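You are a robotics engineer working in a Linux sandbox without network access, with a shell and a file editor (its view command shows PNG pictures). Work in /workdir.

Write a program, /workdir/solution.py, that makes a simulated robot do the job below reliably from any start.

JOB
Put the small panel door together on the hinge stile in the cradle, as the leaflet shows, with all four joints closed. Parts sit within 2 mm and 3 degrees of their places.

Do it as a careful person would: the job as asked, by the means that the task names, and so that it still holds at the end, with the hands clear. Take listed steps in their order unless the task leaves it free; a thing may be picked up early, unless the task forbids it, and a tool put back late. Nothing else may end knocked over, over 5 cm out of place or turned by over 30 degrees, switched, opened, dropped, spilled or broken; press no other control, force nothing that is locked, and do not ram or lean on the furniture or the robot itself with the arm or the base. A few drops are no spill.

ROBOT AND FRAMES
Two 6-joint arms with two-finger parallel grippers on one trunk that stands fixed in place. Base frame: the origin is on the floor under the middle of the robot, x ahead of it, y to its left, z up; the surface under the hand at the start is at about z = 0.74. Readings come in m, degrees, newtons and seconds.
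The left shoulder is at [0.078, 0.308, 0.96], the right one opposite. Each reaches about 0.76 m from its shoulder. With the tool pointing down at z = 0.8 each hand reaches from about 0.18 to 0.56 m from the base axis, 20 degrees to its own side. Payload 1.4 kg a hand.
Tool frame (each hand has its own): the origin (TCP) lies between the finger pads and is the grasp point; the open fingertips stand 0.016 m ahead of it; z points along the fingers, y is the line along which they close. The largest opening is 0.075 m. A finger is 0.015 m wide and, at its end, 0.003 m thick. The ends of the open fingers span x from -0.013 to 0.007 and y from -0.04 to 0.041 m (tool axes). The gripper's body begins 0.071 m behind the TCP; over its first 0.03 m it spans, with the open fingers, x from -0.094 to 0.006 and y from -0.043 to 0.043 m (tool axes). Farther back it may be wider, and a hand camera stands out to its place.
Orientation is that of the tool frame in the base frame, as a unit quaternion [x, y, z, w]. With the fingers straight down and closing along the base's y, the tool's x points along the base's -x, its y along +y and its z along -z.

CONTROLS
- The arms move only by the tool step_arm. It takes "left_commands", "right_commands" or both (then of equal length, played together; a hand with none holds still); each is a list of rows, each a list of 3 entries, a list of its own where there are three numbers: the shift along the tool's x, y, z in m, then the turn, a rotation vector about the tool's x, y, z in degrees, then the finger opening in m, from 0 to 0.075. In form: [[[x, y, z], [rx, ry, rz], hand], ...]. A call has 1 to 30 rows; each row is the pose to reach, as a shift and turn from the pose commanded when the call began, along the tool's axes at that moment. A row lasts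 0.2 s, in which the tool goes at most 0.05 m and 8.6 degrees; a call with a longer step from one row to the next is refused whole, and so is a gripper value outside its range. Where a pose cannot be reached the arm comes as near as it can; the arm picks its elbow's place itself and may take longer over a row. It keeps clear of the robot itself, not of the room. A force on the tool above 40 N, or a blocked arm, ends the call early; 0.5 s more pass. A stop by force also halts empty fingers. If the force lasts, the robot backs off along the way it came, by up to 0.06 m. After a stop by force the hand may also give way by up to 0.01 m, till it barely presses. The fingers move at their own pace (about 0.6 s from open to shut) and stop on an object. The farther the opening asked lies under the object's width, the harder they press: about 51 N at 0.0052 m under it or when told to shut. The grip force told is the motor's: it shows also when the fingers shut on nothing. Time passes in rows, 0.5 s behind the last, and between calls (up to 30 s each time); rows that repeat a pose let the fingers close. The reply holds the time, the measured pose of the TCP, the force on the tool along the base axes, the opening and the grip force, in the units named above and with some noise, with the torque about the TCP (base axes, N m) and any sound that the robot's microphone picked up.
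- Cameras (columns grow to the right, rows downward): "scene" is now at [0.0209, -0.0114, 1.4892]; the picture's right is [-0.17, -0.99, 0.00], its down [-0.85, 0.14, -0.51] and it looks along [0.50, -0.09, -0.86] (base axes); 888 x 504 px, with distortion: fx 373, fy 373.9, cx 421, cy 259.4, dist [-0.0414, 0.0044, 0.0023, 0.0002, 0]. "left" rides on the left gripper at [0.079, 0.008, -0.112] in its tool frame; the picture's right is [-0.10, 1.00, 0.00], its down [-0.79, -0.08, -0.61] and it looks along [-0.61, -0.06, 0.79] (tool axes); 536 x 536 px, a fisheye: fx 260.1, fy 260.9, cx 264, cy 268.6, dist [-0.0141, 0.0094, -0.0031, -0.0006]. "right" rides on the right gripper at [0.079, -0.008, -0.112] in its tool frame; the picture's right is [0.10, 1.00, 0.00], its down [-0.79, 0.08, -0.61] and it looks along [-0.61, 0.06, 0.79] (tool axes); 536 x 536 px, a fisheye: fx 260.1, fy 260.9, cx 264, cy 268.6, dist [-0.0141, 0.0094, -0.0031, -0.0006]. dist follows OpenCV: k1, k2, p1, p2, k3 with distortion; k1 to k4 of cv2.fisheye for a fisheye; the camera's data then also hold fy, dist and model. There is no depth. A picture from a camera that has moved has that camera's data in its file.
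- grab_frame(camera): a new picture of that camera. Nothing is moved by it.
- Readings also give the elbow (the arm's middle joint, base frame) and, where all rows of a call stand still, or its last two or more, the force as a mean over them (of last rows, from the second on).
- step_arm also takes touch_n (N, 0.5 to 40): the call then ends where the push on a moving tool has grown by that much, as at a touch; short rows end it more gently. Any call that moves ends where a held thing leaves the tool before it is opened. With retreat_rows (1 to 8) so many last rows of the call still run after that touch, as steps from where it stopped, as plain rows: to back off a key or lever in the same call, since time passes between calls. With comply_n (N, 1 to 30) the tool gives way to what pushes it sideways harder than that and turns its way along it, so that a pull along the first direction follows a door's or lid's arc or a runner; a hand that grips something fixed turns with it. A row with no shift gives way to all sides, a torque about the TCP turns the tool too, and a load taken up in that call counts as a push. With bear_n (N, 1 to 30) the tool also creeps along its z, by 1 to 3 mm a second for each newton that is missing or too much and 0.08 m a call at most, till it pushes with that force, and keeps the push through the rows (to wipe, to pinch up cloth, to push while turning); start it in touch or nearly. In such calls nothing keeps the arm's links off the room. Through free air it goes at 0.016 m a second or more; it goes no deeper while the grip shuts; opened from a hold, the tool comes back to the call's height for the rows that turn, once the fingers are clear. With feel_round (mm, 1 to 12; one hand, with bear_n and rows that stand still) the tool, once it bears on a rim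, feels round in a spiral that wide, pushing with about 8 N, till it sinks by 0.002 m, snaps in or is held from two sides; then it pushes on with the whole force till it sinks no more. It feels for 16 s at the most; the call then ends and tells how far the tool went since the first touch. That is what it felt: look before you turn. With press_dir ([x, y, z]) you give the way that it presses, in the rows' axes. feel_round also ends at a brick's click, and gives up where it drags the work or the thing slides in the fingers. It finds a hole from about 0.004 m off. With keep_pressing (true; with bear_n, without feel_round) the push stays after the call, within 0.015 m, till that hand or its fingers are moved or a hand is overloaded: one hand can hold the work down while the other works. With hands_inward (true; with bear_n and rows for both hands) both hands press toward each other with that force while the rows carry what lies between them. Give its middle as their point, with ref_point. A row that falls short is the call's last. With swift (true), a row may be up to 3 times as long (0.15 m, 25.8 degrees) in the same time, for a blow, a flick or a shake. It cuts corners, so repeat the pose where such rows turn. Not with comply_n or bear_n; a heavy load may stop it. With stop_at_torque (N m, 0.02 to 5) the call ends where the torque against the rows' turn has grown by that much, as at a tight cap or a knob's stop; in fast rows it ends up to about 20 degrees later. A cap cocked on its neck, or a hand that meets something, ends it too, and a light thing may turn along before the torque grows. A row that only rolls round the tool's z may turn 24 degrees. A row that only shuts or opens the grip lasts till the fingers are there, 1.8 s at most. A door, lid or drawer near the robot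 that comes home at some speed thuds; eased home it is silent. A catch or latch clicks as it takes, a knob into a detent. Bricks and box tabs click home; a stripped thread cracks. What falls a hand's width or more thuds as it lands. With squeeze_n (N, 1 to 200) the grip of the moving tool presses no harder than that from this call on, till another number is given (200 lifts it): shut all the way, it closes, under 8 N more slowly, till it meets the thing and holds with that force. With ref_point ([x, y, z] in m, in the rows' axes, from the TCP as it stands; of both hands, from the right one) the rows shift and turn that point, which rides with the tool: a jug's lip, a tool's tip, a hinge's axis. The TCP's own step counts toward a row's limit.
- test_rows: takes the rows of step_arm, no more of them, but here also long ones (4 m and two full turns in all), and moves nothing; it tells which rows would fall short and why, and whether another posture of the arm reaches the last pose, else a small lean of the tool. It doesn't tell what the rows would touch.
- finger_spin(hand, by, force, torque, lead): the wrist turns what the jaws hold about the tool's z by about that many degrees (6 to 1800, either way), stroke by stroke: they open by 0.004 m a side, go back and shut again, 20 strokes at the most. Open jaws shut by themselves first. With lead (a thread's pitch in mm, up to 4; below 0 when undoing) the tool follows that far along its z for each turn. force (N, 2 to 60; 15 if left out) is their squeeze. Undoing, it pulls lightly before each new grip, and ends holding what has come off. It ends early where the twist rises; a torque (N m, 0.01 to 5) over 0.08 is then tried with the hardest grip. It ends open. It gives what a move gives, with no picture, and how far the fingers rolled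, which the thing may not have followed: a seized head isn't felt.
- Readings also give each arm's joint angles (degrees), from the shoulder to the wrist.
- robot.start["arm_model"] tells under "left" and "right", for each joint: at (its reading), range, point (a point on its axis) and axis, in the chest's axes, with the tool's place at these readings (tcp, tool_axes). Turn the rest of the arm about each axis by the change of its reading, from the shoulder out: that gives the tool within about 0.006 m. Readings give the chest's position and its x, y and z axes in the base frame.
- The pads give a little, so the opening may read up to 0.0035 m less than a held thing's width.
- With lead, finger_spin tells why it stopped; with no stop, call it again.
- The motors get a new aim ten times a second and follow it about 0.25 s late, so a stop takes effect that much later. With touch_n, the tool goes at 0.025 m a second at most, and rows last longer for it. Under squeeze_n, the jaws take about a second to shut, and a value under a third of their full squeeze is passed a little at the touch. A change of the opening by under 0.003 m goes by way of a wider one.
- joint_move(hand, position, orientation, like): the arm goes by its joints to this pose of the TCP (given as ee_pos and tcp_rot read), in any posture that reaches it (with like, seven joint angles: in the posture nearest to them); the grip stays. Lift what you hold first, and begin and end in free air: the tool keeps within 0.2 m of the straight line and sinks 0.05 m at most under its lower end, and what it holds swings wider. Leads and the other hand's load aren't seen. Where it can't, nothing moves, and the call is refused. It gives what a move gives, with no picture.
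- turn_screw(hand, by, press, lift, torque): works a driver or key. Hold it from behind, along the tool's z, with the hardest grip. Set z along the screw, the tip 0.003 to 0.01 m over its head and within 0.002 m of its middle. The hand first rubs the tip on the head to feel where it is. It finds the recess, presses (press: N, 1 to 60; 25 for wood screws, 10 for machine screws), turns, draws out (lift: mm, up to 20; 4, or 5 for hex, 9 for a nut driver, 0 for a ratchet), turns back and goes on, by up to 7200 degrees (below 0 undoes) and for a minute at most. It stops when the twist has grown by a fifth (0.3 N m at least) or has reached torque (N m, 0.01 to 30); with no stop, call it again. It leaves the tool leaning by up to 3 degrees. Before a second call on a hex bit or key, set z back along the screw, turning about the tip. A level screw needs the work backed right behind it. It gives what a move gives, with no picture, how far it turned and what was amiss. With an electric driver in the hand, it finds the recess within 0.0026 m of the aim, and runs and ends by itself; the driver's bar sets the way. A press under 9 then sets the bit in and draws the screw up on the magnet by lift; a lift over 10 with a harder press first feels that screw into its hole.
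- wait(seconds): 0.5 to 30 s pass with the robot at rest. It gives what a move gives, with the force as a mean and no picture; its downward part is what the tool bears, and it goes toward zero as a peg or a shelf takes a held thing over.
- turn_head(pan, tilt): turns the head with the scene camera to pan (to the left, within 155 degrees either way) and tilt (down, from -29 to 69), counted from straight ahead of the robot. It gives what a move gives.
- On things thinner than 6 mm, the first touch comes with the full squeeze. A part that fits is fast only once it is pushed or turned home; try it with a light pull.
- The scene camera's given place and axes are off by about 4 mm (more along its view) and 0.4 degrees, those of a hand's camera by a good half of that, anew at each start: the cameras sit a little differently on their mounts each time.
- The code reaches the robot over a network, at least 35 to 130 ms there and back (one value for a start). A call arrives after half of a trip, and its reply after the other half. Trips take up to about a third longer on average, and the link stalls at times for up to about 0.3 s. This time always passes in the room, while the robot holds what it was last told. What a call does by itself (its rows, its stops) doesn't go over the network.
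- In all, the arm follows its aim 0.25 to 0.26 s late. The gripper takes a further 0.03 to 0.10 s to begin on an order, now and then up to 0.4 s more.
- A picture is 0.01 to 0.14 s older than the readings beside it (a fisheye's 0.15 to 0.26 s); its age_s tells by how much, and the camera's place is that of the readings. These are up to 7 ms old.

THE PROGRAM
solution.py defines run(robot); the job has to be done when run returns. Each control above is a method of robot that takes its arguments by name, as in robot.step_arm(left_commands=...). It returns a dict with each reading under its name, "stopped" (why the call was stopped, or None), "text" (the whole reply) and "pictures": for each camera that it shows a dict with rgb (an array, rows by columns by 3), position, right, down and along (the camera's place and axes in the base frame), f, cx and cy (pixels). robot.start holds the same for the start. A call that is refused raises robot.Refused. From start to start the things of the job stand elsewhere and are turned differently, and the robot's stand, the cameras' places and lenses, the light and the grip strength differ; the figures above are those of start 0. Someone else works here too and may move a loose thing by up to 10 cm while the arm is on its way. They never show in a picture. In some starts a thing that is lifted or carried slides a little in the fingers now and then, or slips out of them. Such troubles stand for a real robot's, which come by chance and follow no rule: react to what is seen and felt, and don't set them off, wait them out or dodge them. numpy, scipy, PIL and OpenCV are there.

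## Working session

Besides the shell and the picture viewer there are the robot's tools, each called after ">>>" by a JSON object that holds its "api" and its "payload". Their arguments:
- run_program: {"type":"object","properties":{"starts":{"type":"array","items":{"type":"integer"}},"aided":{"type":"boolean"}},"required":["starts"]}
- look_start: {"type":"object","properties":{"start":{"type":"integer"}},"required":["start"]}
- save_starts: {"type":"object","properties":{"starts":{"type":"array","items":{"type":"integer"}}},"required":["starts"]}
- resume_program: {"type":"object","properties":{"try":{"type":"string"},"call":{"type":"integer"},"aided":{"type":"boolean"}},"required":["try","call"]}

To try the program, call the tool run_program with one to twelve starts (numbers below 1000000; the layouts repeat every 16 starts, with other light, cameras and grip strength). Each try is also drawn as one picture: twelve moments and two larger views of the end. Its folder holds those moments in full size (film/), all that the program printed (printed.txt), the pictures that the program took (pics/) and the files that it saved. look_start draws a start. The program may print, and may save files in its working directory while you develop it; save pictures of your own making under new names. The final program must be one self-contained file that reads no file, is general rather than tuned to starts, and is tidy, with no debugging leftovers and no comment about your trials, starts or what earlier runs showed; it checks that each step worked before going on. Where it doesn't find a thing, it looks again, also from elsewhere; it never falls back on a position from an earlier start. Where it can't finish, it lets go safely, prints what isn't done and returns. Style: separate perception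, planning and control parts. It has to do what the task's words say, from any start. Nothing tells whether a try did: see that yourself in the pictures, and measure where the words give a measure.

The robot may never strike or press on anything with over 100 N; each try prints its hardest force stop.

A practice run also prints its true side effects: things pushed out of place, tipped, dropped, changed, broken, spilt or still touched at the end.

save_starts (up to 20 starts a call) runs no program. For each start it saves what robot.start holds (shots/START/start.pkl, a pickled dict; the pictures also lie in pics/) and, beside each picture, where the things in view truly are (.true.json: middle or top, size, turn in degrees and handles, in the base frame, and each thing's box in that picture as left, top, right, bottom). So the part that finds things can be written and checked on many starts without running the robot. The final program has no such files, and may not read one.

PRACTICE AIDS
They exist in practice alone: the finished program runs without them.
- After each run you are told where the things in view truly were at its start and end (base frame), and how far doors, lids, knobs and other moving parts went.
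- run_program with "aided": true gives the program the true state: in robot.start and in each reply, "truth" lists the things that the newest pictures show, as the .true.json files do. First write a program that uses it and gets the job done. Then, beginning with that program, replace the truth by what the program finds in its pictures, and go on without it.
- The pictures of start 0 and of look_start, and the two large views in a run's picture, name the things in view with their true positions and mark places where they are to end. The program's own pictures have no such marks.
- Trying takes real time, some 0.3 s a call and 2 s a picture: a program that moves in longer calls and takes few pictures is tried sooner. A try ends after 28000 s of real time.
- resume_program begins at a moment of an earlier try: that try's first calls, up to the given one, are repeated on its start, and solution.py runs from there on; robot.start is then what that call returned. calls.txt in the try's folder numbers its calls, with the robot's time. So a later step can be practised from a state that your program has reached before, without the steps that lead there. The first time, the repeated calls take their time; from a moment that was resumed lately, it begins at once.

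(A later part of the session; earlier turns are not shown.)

```bash
cd /workdir/dev && cat p6_survey.py p6z_sight.py
```

```text
# ======================================================================================================
# Perception: finding things on the bench
# ======================================================================================================

class Bench:
    """The outline of the green bench top, whose front edge is the only one that a hand may reach round."""

    BORDER, UNDERCUT = 0.025, 0.08

    def __init__(self, view):
        green = ndimage.binary_opening((view.table * view.free > 0.5) & (view.light > -1.1), iterations=3)
        labels, count = ndimage.label(green)
        if not count:
            raise Trouble('the bench is not in view')
        areas = np.bincount(labels.ravel())[1:]
        pixels = np.argwhere(np.isin(labels, 1 + np.flatnonzero(areas > 0.06 * areas.max())))[::3, ::-1]
        points = view.on_plane(pixels, TABLE_Z)
        corners = cv2.convexHull(points[np.hypot(points[:, 0], points[:, 1]) < 1.3, :2].astype(np.float32))[:, 0]
        sides = np.roll(corners, -1, 0) - corners
        self.inward = directions(sides[:, ::-1] * [-1, 1])
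        self.levels, self.front = (corners * self.inward).sum(1), np.argmin(sides[:, 1])

    def inside(self, points):
        """How far inside the rim each of the points lies."""
        return (points[..., :2] @ self.inward.T - self.levels).min(-1)

    def overhang(self, points):
        return self.levels[self.front] - points[..., :2] @ self.inward[self.front]

    def distance(self, points):
        out, high = self.overhang(points) - self.BORDER, points[..., 2] - TABLE_Z
        return np.where(out > 0, np.minimum(np.hypot(out, np.maximum(high, 0)), high + self.UNDERCUT), high)


class Clues:
    """For each pixel and material of a view, how much it speaks for or against a thing not yet known."""

    def __init__(self, view, known, bench):
        self.view, self.screens = view, [body for body in known if body.shape is LEAFLET_STAND]
        claimed = np.zeros(view.maps.shape, np.float32)
        for body in known:
            outlines = [view.project(apply(body.T, wire(corners))) for corners in body.shape.corners]
            for material, pixels in zip(body.shape.materials, outlines):
                claimed[..., material] = np.maximum(claimed[..., material], view.paint([pixels], 1))
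            if body.shape is LEAFLET_STAND:
                claimed[..., WOOD] = np.maximum(claimed[..., WOOD], 0.6 * view.paint(outlines))
        grid = np.stack(np.meshgrid(*[np.arange(1, n, 3) for n in view.size]), -1)
        over_bench = bench.inside(view.on_plane(grid, TABLE_Z)).reshape(grid.shape[:2]) > 0.003
        over_bench = cv2.resize(over_bench.astype(np.float32), tuple(view.size), interpolation=cv2.INTER_NEAREST)
        against = (1 - view.maps) * ((0.4 + 1.1 * view.table) * (1 - claimed.max(-1)))[..., None]
        self.gain = ((view.maps * (1 - claimed) * over_bench[..., None] - against) * view.free[..., None]).astype(np.float32)

    def rate(self, shape, poses):
        """Share of the shape's skin that would account for unexplained pixels, for each of a stack of poses."""
        seen = inv(self.view.T) @ poses
        points, eyes = place(seen, shape.skin).astype(np.float32), np.linalg.inv(seen)[:, :3, 3]
        facing = (eyes @ shape.skin_normal.T - (shape.skin * shape.skin_normal).sum(1)) / np.sqrt((points ** 2).sum(-1))
        gain = sample(self.gain, self.view.image_of(points))[:, np.arange(len(shape.skin)), shape.skin_material]
        return 3 * (gain * np.maximum(facing, 0)).mean(1) * self.view.unhidden(poses[:, :3, 3], self.screens)


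def overlap(shape, poses, bodies):
    """How deep the shape would stick in the bench or the bodies, for each of a stack of poses."""
    points = place(poses, np.vstack([shape.skin[:120], *shape.corners]))
    depth = (TABLE_Z - points[..., 2]).max(1)
    for body in bodies:
        depth = np.maximum(depth, -body.distance(points).min(1))
    return np.maximum(depth, 0)


def lies_under(part, bodies):
    """Whether lifting the part would take another one along."""
    lifted = np.array([shifted(part.T, height * UP) for height in (0.015, 0.03)])
    return overlap(part.shape, lifted, [body for body in bodies if body.shape in (RAIL, PANEL, STILE)]).max() > 2 * MM


def spun(poses, yaw, shift):
    """Each of a stack of poses turned about the vertical through its origin, and shifted."""
    moved = poses.copy()
    moved[:, :3, :3] = Rotation.from_rotvec(np.outer(yaw, UP)).as_matrix() @ poses[:, :3, :3]
    moved[:, :3, 3] += shift
    return moved


def tipped(shape, poses, turns):
    """Each of a stack of poses turned by a rotation vector, with the shape's lowest corner kept at its height."""
    moved, corners = poses.copy(), shape.corners.reshape(-1, 3)
    moved[:, :3, :3] = Rotation.from_rotvec(turns).as_matrix() @ poses[:, :3, :3]
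    moved[:, 2, 3] += place(poses, corners)[..., 2].min(1) - place(moved, corners)[..., 2].min(1)
    return moved


def rough_poses(clues, shape, known, near=None, keep=8):
    """Resting poses at which a shape would account for most of what the views leave unexplained."""
    first, count = clues[0], 1500 * (2 + len(STANCES[shape]))
    seeds = np.argwhere(first.gain[..., np.unique(shape.materials)].max(-1) > 0.3)[:, ::-1]
    if near is not None and len(seeds):
        seeds = seeds[np.linalg.norm(first.view.on_plane(seeds, near[0][2]) - near[0], axis=1) < near[1]]
    if not len(seeds):
        return []
    kinds = RANDOM.integers(len(STANCES[shape]), size=count)
    poses = np.array(STANCES[shape])[kinds]
    spots = first.view.on_plane(RANDOM.choice(seeds, count), poses[:, 2, 3])
    poses = spun(poses, RANDOM.uniform(0, 2 * np.pi, count), spots * [1, 1, 0])
    aside = np.einsum('kij,kj->ki', poses[:, :3, :3], RANDOM.choice(shape.skin, count)) * [0.8, 0.8, 0]
    poses[::3, :3, 3] += aside[::3]

    def rate(stack):
        return np.concatenate([np.mean([c.rate(shape, stack[i:i + 1000]) for c in clues], 0) for i in range(0, len(stack), 1000)])

    def distinct(poses, scores, kinds, limit):
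        chosen, ends = [], place(poses, np.diag(shape.bounds[1]))
        for i in np.argsort(-scores)[:600]:
            middle, axes = poses[chosen, :3, 3] - poses[i, :3, 3], ends[chosen] - ends[i]
            if not ((kinds[chosen] == kinds[i]) & (np.linalg.norm(middle, axis=1) < 0.012) & (np.linalg.norm(axes, axis=2).max(1, initial=0) < 0.03)).any():
                chosen.append(i)
        return chosen[:limit]

    chosen = distinct(poses, rate(poses), kinds, 60)
    poses, kinds = poses[chosen], kinds[chosen]
    leaning = (np.abs(poses[:, 2, :3]).max(1) < 0.998) & (shape is not LEAFLET)
    sway = np.where(leaning[:, None], [4, 4, 8], [0, 0, 8]) * DEG
    for scale in (1, 1, 1, 0.5, 0.5, 0.5, 0.25, 0.12):
        steps = RANDOM.normal(size=(2, len(poses), 16, 3)) * scale * (np.arange(16) > 0)[:, None]
        trials = tipped(shape, np.repeat(poses, 16, 0), (steps[0] * sway[:, None]).reshape(-1, 3))
        trials[:, :2, 3] += 0.008 * steps[1].reshape(-1, 3)[:, :2]
        scores = (rate(trials) - 15 * np.maximum(overlap(shape, trials, known) - 3 * MM, 0) * np.repeat(leaning, 16)).reshape(-1, 16)
        poses, scores = trials.reshape(-1, 16, 4, 4)[np.arange(len(poses)), scores.argmax(1)], scores.max(1)
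    scores = rate(poses) - 15 * np.maximum(overlap(shape, poses, known) - 3 * MM, 0) - 0.06 * leaning
    return list(poses[distinct(poses, scores, kinds, keep)])


def lies_square(T, shape):
    return np.abs(T[2, :3]).max() > 0.998 and abs((shape.corners @ T[2, :3]).min() + T[2, 3] - TABLE_Z) < 2 * MM


def likely_poses(shape, known):
    """Yields the places made for a shape, in the door or along a slot of the rest, each with the head start that it gets in a search."""
    for body in known:
        if body.shape is CRADLE:
            for home, proud in itertools.product(HOMES.get(shape, ()), (0, 0.015)):
                yield shifted(body.T @ home, proud * UP), 0.7 - 8 * proud
        if body.shape is PANEL_REST and shape in SLOTS:
            for aside in np.linspace(-0.03, 0.03, 5):
                yield body.T @ pose(None, SLOTS[shape] + aside * EX), 0.55 - abs(aside)


def find(name, shape, views, known, bench, near=None, refuted=()):
    """The body of that shape, on the bench or in the door, which best accounts for what the known ones leave unexplained, or None.

    near is a centre and radius to search within; refuted are spots where a closer look has found nothing.
    """
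    clues, best = [Clues(view, known, bench) for view in views], (0.6, None)
    for T, head_start in [*likely_poses(shape, known), *zip(rough_poses(clues, shape, known, near), itertools.repeat(0))]:
        body, square = Body(name, shape, T), lies_square(T, shape) or shape is LEAFLET
        fit = Fit(views, [body], known).loosen(body, spread([5, 5, 0.5], [0.5, 0.5, 4]) if square else spread([8, 8, 6], [8, 8, 5])).solve()
        body.cov = fit.covariance(body) + (spread([2, 2, 0.3], [0.3, 0.3, 0.5]) if square else spread(3, 3))
        share = np.mean([c.rate(shape, body.T[None])[0] for c in clues])
        support, count = fit.support()
        score = share + support * min(count / 16, 1) + 0.08 * square - 15 * max(overlap(shape, body.T[None], known)[0] - 3 * MM, 0)
        score -= 0.25 * sum(np.linalg.norm(spot - body.T[:3, 3]) < 0.03 for spot in refuted) * (near is None)
        if head_start:
            score = score + head_start if share > 0.2 else -np.inf
        body.dbg = (share, *fit.support(), score)  #D
        body.doubtful = score < 1.5 or not square
        if score > best[0]:
            best = score, body
    return best[1]


def find_held(body, tool, view, known, bench):
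    """The pose of a held body, slid and pivoted between the pads, whose colour and outline best match the view."""
    shape, clues, sigma = body.shape, Clues(view, known, bench), np.array([0.03, 25 * DEG, 0.03])
    edges = Edges(view, body, [body], spacing=12.0, masked=False)
    rim = edges.index[edges.outward != 0]
    if not len(rim):
        return body.T
    slope = np.dstack(np.gradient(cv2.GaussianBlur(view.light, (0, 0), 2.5))[::-1])
    slope *= (view.free / (np.linalg.norm(slope, axis=-1) + 0.004))[..., None]

    def moved(draws):
        moves = np.tile(np.eye(4), (len(draws), 1, 1))
        moves[:, :3, :3], moves[:, :3, 3] = Rotation.from_rotvec(np.outer(draws[:, 1] * sigma[1], EY)).as_matrix(), draws * sigma * [1, 0, 1]
        return tool @ moves @ inv(tool) @ body.T

    def rate(draws):
        poses = moved(draws)
        pixels, onward = (view.image_of(place(inv(view.T) @ poses, shape.points[rim] + step * shape.along[rim])) for step in (0, MM))
        tangent, found = directions(onward - pixels), sample(slope, pixels)
        outline = np.abs((found * tangent[..., ::-1] * [1, -1]).sum(-1)) - np.abs((found * tangent).sum(-1))
        between_pads = body.at(np.eye(4)).distance(np.linalg.inv(poses)[:, :3] @ tool @ [0, 0, 0.008, 1]) < 6 * MM
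        return 2 * outline.mean(1) + clues.rate(shape, poses) + between_pads - 0.01 * (draws ** 2).sum(1)

    draws = np.vstack([np.zeros(3), RANDOM.normal(size=(15000, 3))])
    for scale in (0.12, 0.06, 0.03, 0):
        best = draws[np.argsort(-np.concatenate([rate(draws[i:i + 1000]) for i in range(0, len(draws), 1000)]))[:20]]
        draws = np.vstack([best, np.repeat(best, 30, 0) + scale * RANDOM.normal(size=(600, 3))])
    body = body.at(moved(best[:1])[0])
    Fit([view], [body], known).loosen(body, spread([5, 2, 5], [2, 4, 2], tool)).solve()
    return body.T


def agreement(view, body, bodies):
    """The share of a body's visible skin that has its colour in the view; 1 where too little of it is visible."""
    shape = body.shape
    points = apply(body.T, shape.skin + 0.3 * MM * shape.skin_normal)
    facing = (directions(view.T[:3, 3] - points) * (shape.skin_normal @ body.T[:3, :3].T)).sum(1)
    pixels = view.project(points)
    seen = (facing > 0.25) & (sample(view.free, pixels) > 0.99) & view.unhidden(points, bodies)
    if seen.sum() < 8:
        return 1.0
    colours = sample(view.maps, pixels[seen])
    colours[:, WHITE] = 1 - sample(view.table, pixels[seen])
    colours += sample(view.blank, pixels[seen])[:, None]
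    return float(np.minimum(2 * colours[np.arange(seen.sum()), shape.skin_material[seen]], 1).mean())


def groove_evidence(view, part, bodies):
    """How much a view speaks for the groove being in the face assumed rather than in the opposite one."""
    total, across, eye = 0.0, np.linspace(-7, 7, 15) * MM, apply(inv(part.groove_frame), view.T[:3, 3])
    along = np.linspace(-1, 1, 16) * min(0.84 * part.shape.blocks[0].max(), 0.09)
    for s in (1, -1):
        points = apply(part.groove_frame, [[(s * 22.6 * MM, y, z) for y in across] for z in along])
        pixels = view.project(points)
        seen = (view.unhidden(points.reshape(-1, 3), bodies).reshape(points.shape[:2]) & (sample(view.free, pixels) > 0.99)).all(1)
        span = np.abs((pixels[:, -1] - pixels[:, 0]) @ (directions(pixels[-1, 7] - pixels[0, 7] + 1e-6)[::-1] * [1, -1]))
        seen &= span > 4
        if seen.sum() > 3:
            profile = np.median(np.log(sample(view.colour, pixels[seen])[..., 0] + 5), 0)
            lips = np.interp(np.arange(15), [1.5, 12.5], [profile[1:3].mean(), profile[12:14].mean()])
            stripe, frontal = np.abs(lips - profile)[4:11].max(), abs(eye[1]) < abs(eye[0]) - 0.0225
            total += s * seen.mean() * min(span[seen].mean() / 12, 1) ** 2 * np.clip((stripe - 0.18) / 0.08, -1 if frontal else -0.25, 2)
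    return total


class Sight:
    """Keeps the poses of the things on the bench, of the hands and of what they hold up to date."""

    def __init__(self, robot, arms):
        self.robot, self.arms = robot, arms
        self.bodies, self.bench, self.scene, self.tints, self.stocked = [], None, None, {}, False
        self.refuted = []

    def named(self, name):
        return next((body for body in self.bodies if body.name == name), None)

    def besides(self, *excluded):
        return [body for body in self.bodies if body not in excluded]

    def take(self, camera):
        """A new view in which the arms are masked."""
        view = View(self.robot.grab_frame(camera=camera)['pictures'][camera], self.tints.get(camera))
        self.tints[camera], view.arm = view.tint, self.arms.get(camera)
        if view.arm:
            view.q = joints(camera, view.read @ inv(camera_mount(camera)))
            view.T = view.arm.calibration.camera(view.q)
            view.cover([view.image_of(apply(inv(camera_mount(camera)), wire(piece))) for piece in hand_outline(view.arm.width)], 3)
        return view

    def mask_arms(self, view):
        shell = Rotation.random(40, random_state=0).apply(EX)
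        for arm in self.arms.values():
            if arm is not view.arm:
                centres, radii = (np.concatenate(v) for v in zip(arm.links(), (apply(arm.tool, CAMERA_BALLS[:, :3]), CAMERA_BALLS[:, 3])))
                pieces = [apply(arm.tool, wire(piece)) for piece in hand_outline(arm.width)] + list(centres[:, None] + radii[:, None, None] * shell)
                ahead = [(piece - view.T[:3, 3]) @ view.T[:3, 2] > 0.01 for piece in pieces]
                view.cover([view.project(piece[keep]) for piece, keep in zip(pieces, ahead) if keep.sum() > 3], 4)
        return view

    def loads(self):
        return [arm.held for arm in self.arms.values() if arm.load]

    def overview(self):
        """A new view from the head, set in line with what is known."""
        self.scene = self.mask_arms(self.take('scene'))
        if self.bench is None:
            self.bench = Bench(self.scene)
        Fit([self.scene], self._landmarks()).loosen(self.scene, spread(4, 0.4)).solve()
        return self.scene

    def discover(self, name, views, near=None):
        """Searches the views for a thing. If it is there, that replaces what was known of it."""
        old, filled = self.named(name), name == 'panel rest' and not self.stocked
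        known = self.besides(old) + self.loads()
        body = find(name, FULL_REST if filled else THINGS[name], views, known, self.bench, near, self.refuted)
        note('discover', name, body and (np.round(body.dbg, 2).tolist(), body.T[:3, 3] / MM, body.T[2, :3] * 10))  #D
        if body is None:
            return None
        body.shape = LEAFLET_STAND if name == 'leaflet' else THINGS[name]
        if name == 'cradle':
            body.T = frame([*body.T[:2, 3], STANCES[CRADLE][0][2, 3]], UP, body.T[:3, 1] * np.sign(body.T[0, 1]))
        self.bodies = self.besides(old) + [body]
        if filled:
            self.stocked = True
            self.bodies += [Body(part, THINGS[part], body.T @ pose(None, SLOTS[THINGS[part]]), spread([4, 2, 0.5], [1.5, 0.3, 1], body.T))
                            for part in ('panel', 'stile')]
        return body

    def forget(self, name):
        """Gives up a thing that a closer look has not borne out."""
        body = self.named(name)
        self.refuted.append(body.T[:3, 3])
        self.bodies.remove(body)

    def missing(self):
        return [name for name in THINGS if not self.named(name) and name not in [load.name for load in self.loads()]]

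    def take_stock(self, views):
        """Drops what is no longer where it was, and searches the views for all that is missing."""
        shares = {body: agreement(views[0], body, self.bodies + self.loads()) for body in self._landmarks(self.named('cradle'))}
        note('stock', ' '.join(f'{b.name}:{s:.2f}' for b, s in shares.items()))  #D
        doubted = [body for body, share in shares.items() if share < 0.7]
        self.bodies = self.besides(*doubted)
        for name in THINGS:
            if name in self.missing() and (self.stocked or name not in ('panel', 'stile')):
                self.discover(name, views)
        self.bodies += [body for body in doubted if shares[body] > 0.45 and not self.named(body.name)]

    def confirms(self, body, fit, leeway=0):
        """Whether the pictures of a fit show the body where it is thought to be; leeway points of its outline need not be seen."""
        support, count = fit.support(body)
        share = min(agreement(view, body, fit.all) for view in fit.views)
        note('  confirms', body.name, round(support, 2), count, round(share, 2))  #D
        return share > (0.6 if support > 0.5 else 0.75) and (support * count > (0.1 if body.shape is PANEL else 0.25) * (count - leeway) or count < 12)

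    @staticmethod
    def misses(body, fit):
        """Whether much of a body should show in the pictures of a fit and next to nothing of it does."""
        support, count = fit.support(body)
        return support < 0.06 and count > 80

    def _landmarks(self, *excluded):
        return [body for body in self.besides(*excluded) if body.shape is not LEAFLET_STAND]

    def _follow_slip(self, arm, body, views, others):
        """Sets a held body where the views show it, in case it has slid or pivoted between the pads."""
        axes, expected = np.kron(np.eye(2), arm.tool[:3, :3]), body.T
        lever, cov = axes @ np.block([[np.eye(3), -skew(arm.load.T[:3, 3])], [np.zeros((3, 3)), np.eye(3)]]), axes @ body.cov @ axes.T
        near = Fit(views, [body], others).loosen(body, cov).solve((3, 1.5))
        trials = [(near.worth() + 5, body.T, cov)]
        edge_on = body.shape is PANEL and all(abs(unit(view.T[:3, 3] - body.T[:3, 3]) @ body.T[:3, 1]) < 0.25 for view in views)
        for slide, pivot in ((9, 2), (5, 15)) * (near.weakest(body) < 0.5 and not edge_on):
            body.T, wide = expected, cov + lever @ spread([slide, 1, slide], [1, pivot, 1]) @ lever.T
            trials.append((align(body, wide, views, [body], others), body.T, wide))
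        _, body.T, body.cov = max(trials, key=lambda trial: trial[0])

    def find_load(self, arm, watcher):
        """Finds with the watcher's camera how a part sits in the arm's hand, however far it has slid or pivoted."""
        load = arm.load
        load.cov = spread(3, 3)
        fit = self.look([arm, watcher])
        before, support = (load.T, load.doubtful), fit.support(fit.bodies[-1])[0]
        found = inv(arm.tool) @ find_held(arm.held, arm.tool, fit.views[1], self.bodies, self.bench)
        if np.dot(apart(found, load.T), [1, 0.1]) > 3 * MM:
            load.T, load.cov = found, spread(3, 3)
            fit = self.look([arm, watcher])
            note('find_load', difference(load.T, before[0]) / ([MM] * 3 + [DEG] * 3), load.doubtful, support, fit.support(fit.bodies[-1]))  #D
            if load.doubtful or fit.support(fit.bodies[-1])[0] < 1.15 * support:
                load.T, load.doubtful = before

    def look(self, arms, unsure=()):
        """Takes a picture with each of the arms' cameras and fits everything in them. Returns the fit."""
        views, priors = [self.take(arm.side) for arm in arms], {}
        for view in views:
            calibration = view.arm.calibration
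            local = calibration.local
            priors[view] = calibration.doubt(view.q), inv(local) @ view.T
            self.mask_arms(view)
            align(view, priors[view][0], [view], self._landmarks(*unsure), [*unsure, *self.loads()], priors[view][1])
        held = {view: view.arm.load.at(view.T @ inv(view.arm.calibration.mount) @ view.arm.load.T) for view in views if view.arm.load}
        things = self._landmarks() + list(held.values())
        others = [body for body in self.bodies if body not in things] + [arm.held for arm in self.arms.values() if arm.load and arm not in arms]
        before = {body: body.T for body in things}
        for body in unsure:
            align(body, body.cov, views, [body], [b for b in things + others if b is not body])
        for view, body in held.items():
            self._follow_slip(view.arm, body, views, [b for b in things + others if b is not body])
        fit = Fit(views, things, others)
        for view in views:
            fit.loosen(view, *priors[view])
        for body in self._landmarks(self.named('cradle')):
            fit.loosen(body, *(body.anchor if body.anchor and body not in unsure else (body.cov, before[body])))
        for view, body in held.items():
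            fit.loosen(body, body.cov, inv(view.arm.calibration.mount) @ view.arm.load.T, view)
        fit.solve((2, 1.2, 0.8))
        for body in self._landmarks(self.named('cradle')):
            if fit.support(body)[0] > 0.3:
                body.cov = fit.covariance(body) + spread(0.7, 0.3)
            else:
                body.T = before[body]
        for view in views:
            view.arm.calibration.learn(view.q, view.T, fit.covariance(view))
        for view, body in held.items():
            load = view.arm.load
            load.cov, load.doubtful = spread(1.2, 0.8), not self.confirms(body, fit) or fit.weakest(body) < 0.15
            if not load.doubtful:
                load.T = view.arm.calibration.mount @ inv(view.T) @ body.T
        for body, kept in [(body, body) for body in self.bodies] + [(body, view.arm.load) for view, body in held.items()]:
            if body.shape in GROOVE_AXES and fit.support(body)[0] > 0.4:
                kept.groove = np.clip(kept.groove + sum(groove_evidence(view, body, fit.all) for view in views), -6, 6)
        dump_faces(self, fit)  #D
        note('look', [a.side[0] for a in arms], [f'{difference(v.T, priors[v][1]) / ([MM] * 3 + [DEG] * 3)}' for v in views], ' '.join(f'{b.name[:1] + b.name[-1]}:{fit.support(b)[0]:.2f}/{fit.support(b)[1]}' for b in things if fit.support(b)[1]))  #D
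        snap(fit)  #D
        return fit
```

```bash
cd /workdir/dev && cat p8z_hands.py
```

```text
# ======================================================================================================
# Control: looking, taking, sliding and fitting
# ======================================================================================================

PARKED = np.array([-55, -12, 115, 72, 90, 0]) * DEG


class Hands:
    """Carries out the steps of a plan with both arms, watching each as it goes."""

    def __init__(self, arms, sight):
        self.arms, self.sight = arms, sight
        self.purpose, self.mishaps = None, []

    def other(self, arm):
        return next(a for a in self.arms.values() if a is not arm)

    def space(self, arm, alone=False):
        other = self.other(arm)
        centres, radii = Space(other.calibration, None, [], other.width, other.load).balls(other.q[None])
        return Space(arm.calibration, self.sight.bench, self.sight.bodies, arm.width, arm.load, None if alone else (centres[0], radii))

    def travel(self, arm, q):
        arm.calibration.correct()
        arm.play([posture + arm.bias for posture in self.space(arm).path(arm.q, q, arm.margin)])

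    def park(self, arm):
        if np.abs(arm.q - PARKED).max() > 5 * DEG:
            self.travel(arm, PARKED)

    def go(self, arm, T):
        """Travels to the true tool pose T and comes to rest there."""
        arm.calibration.correct()
        q = arm.calibration.joints(T)
        if arm.calibration.slack(q) < -1.5:
            raise Trouble(f'the {arm.side} arm cannot reach')
        self.travel(arm, q)
        arm.settle([q])

    def withdraw(self, arm):
        """Draws a hand that is among things straight out."""
        arm.tremble(self.space(arm).way_out(arm.q, 0.02), 4)

    def peek(self, arms, targets, merit, distance, unsure=(), room=0.01):
        """Looks at the target points with whichever of the arms gets the best view of them. Returns the fit."""
        options = []
        for arm in arms:
            arm.calibration.correct()
            options.append((*viewpoint(self.space(arm, True), arm.q, targets, self.sight.bodies, merit, arm.margin + room, distance), arm))
        _, q, arm = max(options, key=lambda option: option[0])
        if q is None:
            raise Trouble('there is no place to look from')
        self.park(self.other(arm))
        self.travel(arm, q)
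        arm.settle([q], tries=1)
        return self.sight.look([arm], unsure)

    def _behold(self, arm, part, unsure=False):
        """Looks at a part that the hand is closing in on, and forgets its place if it is not there."""
        if not self.sight.confirms(part, self.sight.look([arm], [part] * unsure), 40):
            part.doubtful = True
            raise Trouble(f'the {part.name} is not where it was')

    def _grasp(self, arm, part, grip):
        arm.set_grip(grip.opening)
        arm.calibration.correct()
        askew = grip.askew is not None
        stops = [backed(grip.askew if askew else grip.T, distance) for distance in (0.04, 0.018, 0)]
        way = self.space(arm).way_out(arm.calibration.joints(part.T @ stops[0]), 0.02)
        if len(way) > 2:
            stops.insert(0, inv(part.T) @ arm.calibration.tool(way[-1]))
        self.go(arm, part.T @ stops[0])
        part.cov = part.cov + spread([3, 3, 1], [0.5, 0.5, 2])
        self._behold(arm, part, True)
        for stop in stops[1:]:
            arm.glide(part.T @ stop)
            self._behold(arm, part)
        if apart(arm.tool, part.T @ stops[-1])[0] > 2 * MM:
            arm.glide(part.T @ stops[-1])
        note('before close', difference(arm.tool, part.T @ stops[-1]) / ([MM] * 3 + [DEG] * 3))  #D
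        for opening in np.arange(grip.opening, 0.012, -0.005)[1:] if askew else []:
            arm.set_grip(opening)
        arm.set_grip(0)
        note('width', arm.width)  #D
        if not grip.width - 4 * MM < arm.width < (grip.opening - 6 * MM if askew else grip.width + 2 * MM):
            arm.set_grip(grip.opening)
            part.doubtful = True
            raise Trouble(f'the {arm.side} hand did not get hold of the {part.name}')
        self.sight.bodies.remove(part)
        part.anchor = None
        arm.load, arm.girth = part.at(inv(grip.T) if askew else inv(arm.tool) @ part.T), grip.width

    def _let_go(self, arm, opening):
        arm.load = None
        arm.set_grip(opening)
        arm.tremble(arm.line(backed(arm.tool, 0.04)), 0)

    def look_over(self, arm):
        """Lets the other hand see the held part from the side and against the bench, where a slide or a pivot shows."""
        watcher, held, bench = self.other(arm), arm.held, self.sight.bench
        watcher.calibration.correct()

        def merit(eyes):
            rays = held.corners - eyes[:, None]
            behind = eyes[:, None] + rays * ((TABLE_Z - eyes[:, 2:]) / np.minimum(rays[..., 2], -1e-3))[..., None]
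            frontal = np.abs(directions(eyes - held.T[:3, 3]) @ arm.tool[:3, 1])
            return 5 * np.minimum(frontal, 0.7) + 2 * (bench.inside(behind) > 0).mean(1)

        links = [Body('link', LINK, pose(None, centre)) for centre in arm.links()[0][2:]]
        hiders = self.sight.bodies + links + [Body('hand', HAND_BLOCKS, arm.tool)]
        q = viewpoint(self.space(watcher), watcher.q, held.corners, hiders, merit, 0.05, (0.2, 0.33))[1]
        if q is not None:
            self.travel(watcher, q)
            watcher.settle([q], tries=1)
            self.sight.find_load(arm, watcher)

    def check_load(self, arm, eyes=None):
        """Measures how a part sits in the hand, searching more widely if it is not seen where it was."""
        for doubt in (spread(3, 3), spread(8, 8)):
            arm.load.cov = doubt
            self.sight.look(eyes or [arm])
            if not arm.load.doubtful:
                return
        raise Trouble(f'the {arm.load.name} is not as it should be in the hand')

    def set_down_here(self, arm):
        """Lowers the held part straight onto whatever is under it and lets go."""
        drops = np.array([raised(arm.tool, -drop) for drop in np.arange(0, 0.3, 3 * MM)])
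        q, room, gap = self.space(arm).rate(drops)
        way = q[:max(1, np.cumprod((room > 0) & (gap > min(gap[0], 0) - MM)).sum())]
        arm.tremble(way, 2)
        self._let_go(arm, arm.girth + 0.02)

    def follow(self, part, steps):
        """Does the steps; the side and tool pose at which one goes wrong are kept, so that the next plan tries another."""
        try:
            for action, *details in steps:
                getattr(self, action)(part, *details)
        except Trouble:
            self.mishaps.append(self.purpose)
            raise

    def take(self, part, side, grip, rise):
        arm, self.purpose = self.arms[side], (side, part.T @ grip.T)
        self.park(self.other(arm))
        self._grasp(arm, part, grip)
        T0 = arm.load.T  #D
        arm.tremble(arm.line(raised(arm.tool, rise), 4 * MM), 6)
        self.check_load(arm)
        note('in hand', difference(arm.load.T, T0) / ([MM] * 3 + [DEG] * 3), tru(self, arm.held))  #D

    def hand_over(self, part, side, T, grip):
        giver, taker = self.arms[side], self.other(self.arms[side])
        self.go(giver, T @ inv(giver.load.T))
        self.look_over(giver)
        if giver.load.doubtful:
            self.check_load(giver)
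        part.T, part.cov, load, giver.load = giver.held.T, spread(4, 1.5), giver.load, None
        self.sight.bodies.append(part)
        try:
            self._grasp(taker, part, grip)
        except Trouble:
            self.sight.bodies.remove(part)
            giver.load = load
            raise
        self._let_go(giver, giver.girth + 0.028)
        self.check_load(taker)
        self.park(giver)

    def _hover(self, arm, part, T, width):
        """Brings a hand to T, near a lying part, and has it look at the part."""
        self.park(self.other(arm))
        arm.set_grip(width)
        self.go(arm, T)
        part.cov = part.cov + spread([3, 3, 1], [0.5, 0.5, 2])
        self._behold(arm, part, True)

    @staticmethod
    def _sweep(arm, way, force):
        """Takes a hand through the tool poses in way, bearing down with the force."""
        shares = np.linspace(0, 1, 2 + int(np.dot(apart(*way[:2]), [1 / (6 * MM), 1 / (3 * DEG)])))[1:]
        trail = arm.calibration.joints(np.array([blend(a, b, s) for a, b in zip(way, way[1:]) for s in shares]))
        if not (arm.calibration.slack(trail) > -4).all():
            raise Trouble(f'the {arm.side} arm cannot reach')
        arm.tremble([q + arm.effort(-force * UP, apply(arm.calibration.tool(q), 0.016 * UP), q) for q in trail], 3)

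    def _check_slide(self, arm, part, move):
        """Looks whether the part has made a fair share of the move: a shift along x and y, and a turn."""
        before, scale = part.T, np.array([1, 1, 0.1])
        part.T, part.cov = spun(before[None], 0.85 * move[2:], move * [0.9, 0.9, 0])[0], spread([10, 10, 0.5], [0.5, 0.5, 10])
        self._behold(arm, part, True)
        note('slid', difference(part.T, before)[[0, 1, 5]] / [MM, MM, DEG])  #D
        if (scale * difference(part.T, before)[[0, 1, 5]]) @ unit(scale * move) < 0.2 * np.linalg.norm(scale * move):
            raise Trouble(f'the {part.name} does not slide')

    def drag(self, part, side, way, width, move, force=5):
        """Slides a lying part along the way with the fingertips, which bear down with the force."""
        arm, planned, self.purpose = self.arms[side], part.T, (side, way[0])
        self._hover(arm, part, raised(way[0], 0.02), width)
        way = pose(None, (part.T - planned)[:3, 3] * [1, 1, 0]) @ way
        arm.glide(raised(way[0], 3 * MM))
        arm.tremble(arm.line(way[0]), 4, arm.effort(-force * UP, apply(way[0], 0.016 * UP)))
        self._sweep(arm, way, force)
        arm.tremble(arm.line(raised(arm.tool, 0.02)), 6)
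        self._check_slide(arm, part, move)

    def push(self, part, side, way, width, move):
        """Turns a lying part with the fingertips against its side."""
        self.drag(part, side, way, width, move, force=0)

    def tug(self, part, side, way, width, move):
        """Works the lower finger under a rail's tenon, pinches that and draws the rail along the way."""
        arm, grip, self.purpose = self.arms[side], inv(part.T) @ way[0], (side, way[0])
        heading = unit(way[0][:3, 2] * [1, 1, 0])
        self._hover(arm, part, shifted(way[0], 0.02 * UP - 0.028 * heading), width)
        arm.glide(shifted(part.T @ grip, 3 * MM * UP - 0.018 * heading))
        self._behold(arm, part)
        way = pose(None, (part.T @ grip - way[0])[:3, 3]) @ way
        for short in np.arange(15, -1, -3) * MM:  # In short hops, as a fingertip jams when it is pushed along the bench.
            T = shifted(way[0], -short * heading)
            arm.tremble(arm.line(T)[-1:], 8, arm.effort(-1.5 * UP, apply(T, 0.016 * UP)))
            note('tug in', difference(arm.tool, T) / ([MM] * 3 + [DEG] * 3), arm.force, arm.width)  #D
            if difference(T, arm.tool)[:3] @ heading > 5 * MM:
                raise Trouble(f'the {side} arm is held back')
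        try:
            arm.set_grip(0, squeeze_n=6)  # A firm pinch would roll the rail out of the fingers.
            note('tug width', arm.width)  #D
            if arm.width < 3 * MM:
                raise Trouble(f'the {side} hand did not get hold of the {part.name}')
            self._sweep(arm, way, 0)
            note('tug end', arm.width, difference(arm.tool, way[-1]) / ([MM] * 3 + [DEG] * 3))  #D
        finally:
            arm.set_grip(width, squeeze_n=200)
        arm.tremble(arm.line(backed(arm.tool, 0.04)), 6)
        self._check_slide(arm, part, move)

    def _watcher(self, arm, seat):
        """Puts the other hand's camera where it sees the part's feet across the holding hand's line of sight."""
        watcher = self.other(arm)
        watcher.calibration.correct()
        feet = seat.feet + max(seat.top - 0.012, 0) * UP
        spot = feet.mean(0)
        targets = (feet[:, None] + np.array(list(itertools.product((-1, 1), repeat=3))) * 0.02).reshape(-1, 3)
        own = unit((arm.calibration.camera(arm.q)[:3, 3] - spot) * [1, 1, 0])
        way = arm.calibration.joints(np.array([raised(arm.tool, -drop) for drop in np.linspace(0, seat.top + 0.01, 4)] + [backed(arm.tool, 0.04)]))
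        centres, radii = self.space(arm).balls(way[np.isfinite(way).all(1)])
        space = self.space(watcher)
        space.other = np.vstack(centres), np.tile(radii, len(centres))

        def merit(eyes):
            sight = directions(eyes - spot)
            return 4 * np.minimum(np.abs(np.cross(sight, own)[:, 2]), 0.75) - 12 * np.linalg.norm(eyes - spot, axis=1)

        hiders = self.sight.bodies + [Body('hand', HAND_BLOCKS, raised(arm.tool, -0.012))]
        q = viewpoint(space, watcher.q, targets, hiders, merit, 0.025, (0.12, 0.25))[1]
        if q is None:
            return []
        self.travel(watcher, q)
        watcher.settle([q], tries=1)
        note('watcher', (watcher.calibration.camera(q)[:3, 3] - spot) @ seat.axes / MM, 'own', own @ seat.axes)  #D
        return [watcher]

    def _letting_go_height(self, arm, seat, goal, planned):
        """How far short of the goal the part has to be let go, as it now sits in the fingers, for the hand to stay off things."""
        heights = np.arange(planned, seat.guided, 3 * MM)
        tools = np.array([raised(goal, height) for height in heights]) @ inv(arm.load.T)
        gap = Space(arm.calibration, self.sight.bench, self.sight.bodies, arm.width).clearance(arm.calibration.joints(tools))
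        gap = np.minimum(np.nan_to_num(gap, nan=-1), 2 * MM)
        note('  letting go', planned / MM, gap / MM)  #D
        if gap.max() < -2 * MM:
            raise Trouble(f'the {arm.side} hand is in the way of the {arm.load.name}')
        return heights[np.argmax(gap > gap.max() - MM)]

    def fit(self, part, side, seat, goal, short, opening):
        """Lowers the held part into a seat, station by station, lets go short of it by so much and backs away."""
        arm, sight = self.arms[side], self.sight
        self.purpose = side, goal @ inv(arm.load.T)
        hand = (goal @ inv(arm.load.T) @ pose(None, -0.1 * UP))[:3, 3]
        far_first = 1 if seat.entered or np.argmax(np.linalg.norm(seat.feet - hand, axis=1)) == 0 else -1

        def station_at(heights):
            return np.outer(np.maximum(heights[::far_first], short), UP)

        def tool_at(offsets):
            return seat.pose(goal, offsets) @ inv(arm.load.T)

        def measure():
            fit = sight.look(eyes)
            for body in sight.bodies:
                if body.anchor and sight.misses(body, fit):
                    body.doubtful = True
                    raise Trouble(f'the {body.name} is no longer in its place')
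            if arm.load.doubtful:
                self.check_load(arm, eyes)
            offsets = seat.offsets(arm.held.T)
            note('    feet', (offsets / MM).ravel(), 'tilt', rotvec(inv(goal) @ arm.held.T) / DEG, 'F', arm.force, tru(self, arm.held))  #D
            return offsets

        def line_up(offsets):
            for _ in range(4):
                arm.glide(tool_at(offsets))
                if np.abs(measure() - offsets)[:, :2].max() < 0.9 * MM:
                    break

        def feel_for_way(station, now, attempt):
            """Rubs the feet that are stuck to and fro under a light push, across the seat or along it."""
            stuck, across = now - station[:, 2] > 3 * MM, attempt % 2 == 0
            resting, push = np.outer(np.maximum(station[:, 2], now - 1.5 * MM), UP), 1.5 + 0.3 * attempt
            sideways, spot = (EY if across else EX) * seat.snug, (seat.feet + np.outer(now, UP))[stuck].mean(0)
            swing, sway = np.outer(stuck | (not across), sideways) * (2.5 + 0.4 * attempt) * MM, np.sin(np.linspace(0, 4 * np.pi, 21))
            way = arm.calibration.joints(np.array([tool_at(resting + s * swing) for s in sway]))
            way += np.outer(sway, arm.effort(min(0.12 * attempt, 0.45) * push * seat.axes @ sideways, spot))
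            arm.tremble(way, 2, arm.effort(-push * UP, spot))
            note('  jiggled', attempt, (seat.offsets(arm.held.T) / MM).ravel())  #D

        def lower(station):
            """Returns whether the part got down to the station without straying from the seat."""
            note('  station', station[:, 2] / MM)  #D
            for attempt in range(7):
                arm.tremble(arm.line(tool_at(station - 2 * MM * UP * (not seat.snug)), 2.5 * MM), 6)
                offsets = measure()
                now, astray = offsets[:, 2], np.abs(offsets[:, :2]).max() * seat.snug
                if (now - station[:, 2]).max() < (3 if len(eyes) == 2 and attempt < 5 else 5.5 if attempt or not seat.snug else 3) * MM:
                    return astray < 9 * MM
                if astray > (9 if attempt < 2 else 4.5) * MM or attempt == 6:
                    return False
                if attempt % 3 == 2 and seat.snug:
                    arm.tremble(arm.line(tool_at(np.outer(now + 4 * MM, UP))), 8)
                    measure()
                feel_for_way(station, now, attempt)

        hover = station_at(seat.heights[0])
        if not seat.entered:
            rises = (0.002, 0.007, 0.012, 0.018, 0.025, 0.035)
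            approach = max(rises, key=lambda rise: min(arm.calibration.room(raised(tool_at(hover), rise)), 2) + rise)
            self.go(arm, raised(tool_at(hover), approach))
        eyes = [arm] + (self._watcher(arm, seat) if seat.snug else [])
        arm.load.cov = spread(3, 3)
        measure()
        if seat.snug and arm.load.groove < -1:
            raise Trouble(f'the groove of the {part.name} faces the wrong way')
        for _ in range(3):
            if seat.snug and not seat.entered:
                line_up(hover)
                short = self._letting_go_height(arm, seat, goal, short)
            checkpoint(self, 'hover_' + part.name[0] + part.name[-1])  #D
            stations = [station_at(heights) for heights in seat.heights]
            if all(lower(station) for station, above in zip(stations[1:], stations) if (station != above).any()):
                break
            if not seat.entered and seat.holds(arm.held.T, seat.guided):
                short = seat.offsets(arm.held.T)[:, 2].max()
                note('  LET GO EARLY')  #D
                break
            note('  AGAIN')  #D
            arm.tremble(arm.line(raised(arm.tool, (hover - seat.offsets(arm.held.T))[:, 2].max()), 3 * MM), 4)
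            measure()
        else:
            arm.load.groove = min(arm.load.groove, 0.5)
            raise Trouble(f'the {part.name} does not go in')
        part.groove = arm.load.groove
        part.T, part.cov = goal, spread([0.6, 0.6, 0.6 + 0.2 * short / MM], 0.4) if seat.snug else spread([2, 2, 0.3], [0.3, 0.3, 2])
        sight.bodies.append(part)
        self._let_go(arm, opening)
        arm.settle([arm.aim - arm.bias], tries=1)
        seen = sight.confirms(part, sight.look(eyes, [part]))
        note('placed', (seat.offsets(part.T) / MM).ravel(), tru(self, part))  #D
        if not seen:
            part.doubtful = True
            raise Trouble(f'the {part.name} is not where it was put')
        part.anchor = (spread([1, 1, 0.6], [1, 1, 0.7], goal), goal) if seat.snug and seat.holds(part.T) else None

    def press(self, side, T, force):
        """Pushes straight down with the shut fingertips, which touch at the tool pose T."""
        arm = self.arms[side]
        self.park(self.other(arm))
        arm.set_grip(0)
        self.go(arm, raised(T, 0.025))
        self.sight.look([arm])
        arm.glide(raised(T, 4 * MM))
        way, tips = arm.line(T), apply(T, 0.016 * UP)
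        for share in (0.3, 0.65, 1, 0.5, 0):
            arm.tremble(way, 3, arm.effort(-share * force * UP, tips))
            note('  press', share, difference(arm.tool, T)[:3] / MM, arm.force)  #D
            way = way[-1:]
        arm.tremble(arm.line(raised(T, 0.025)), 0)
```

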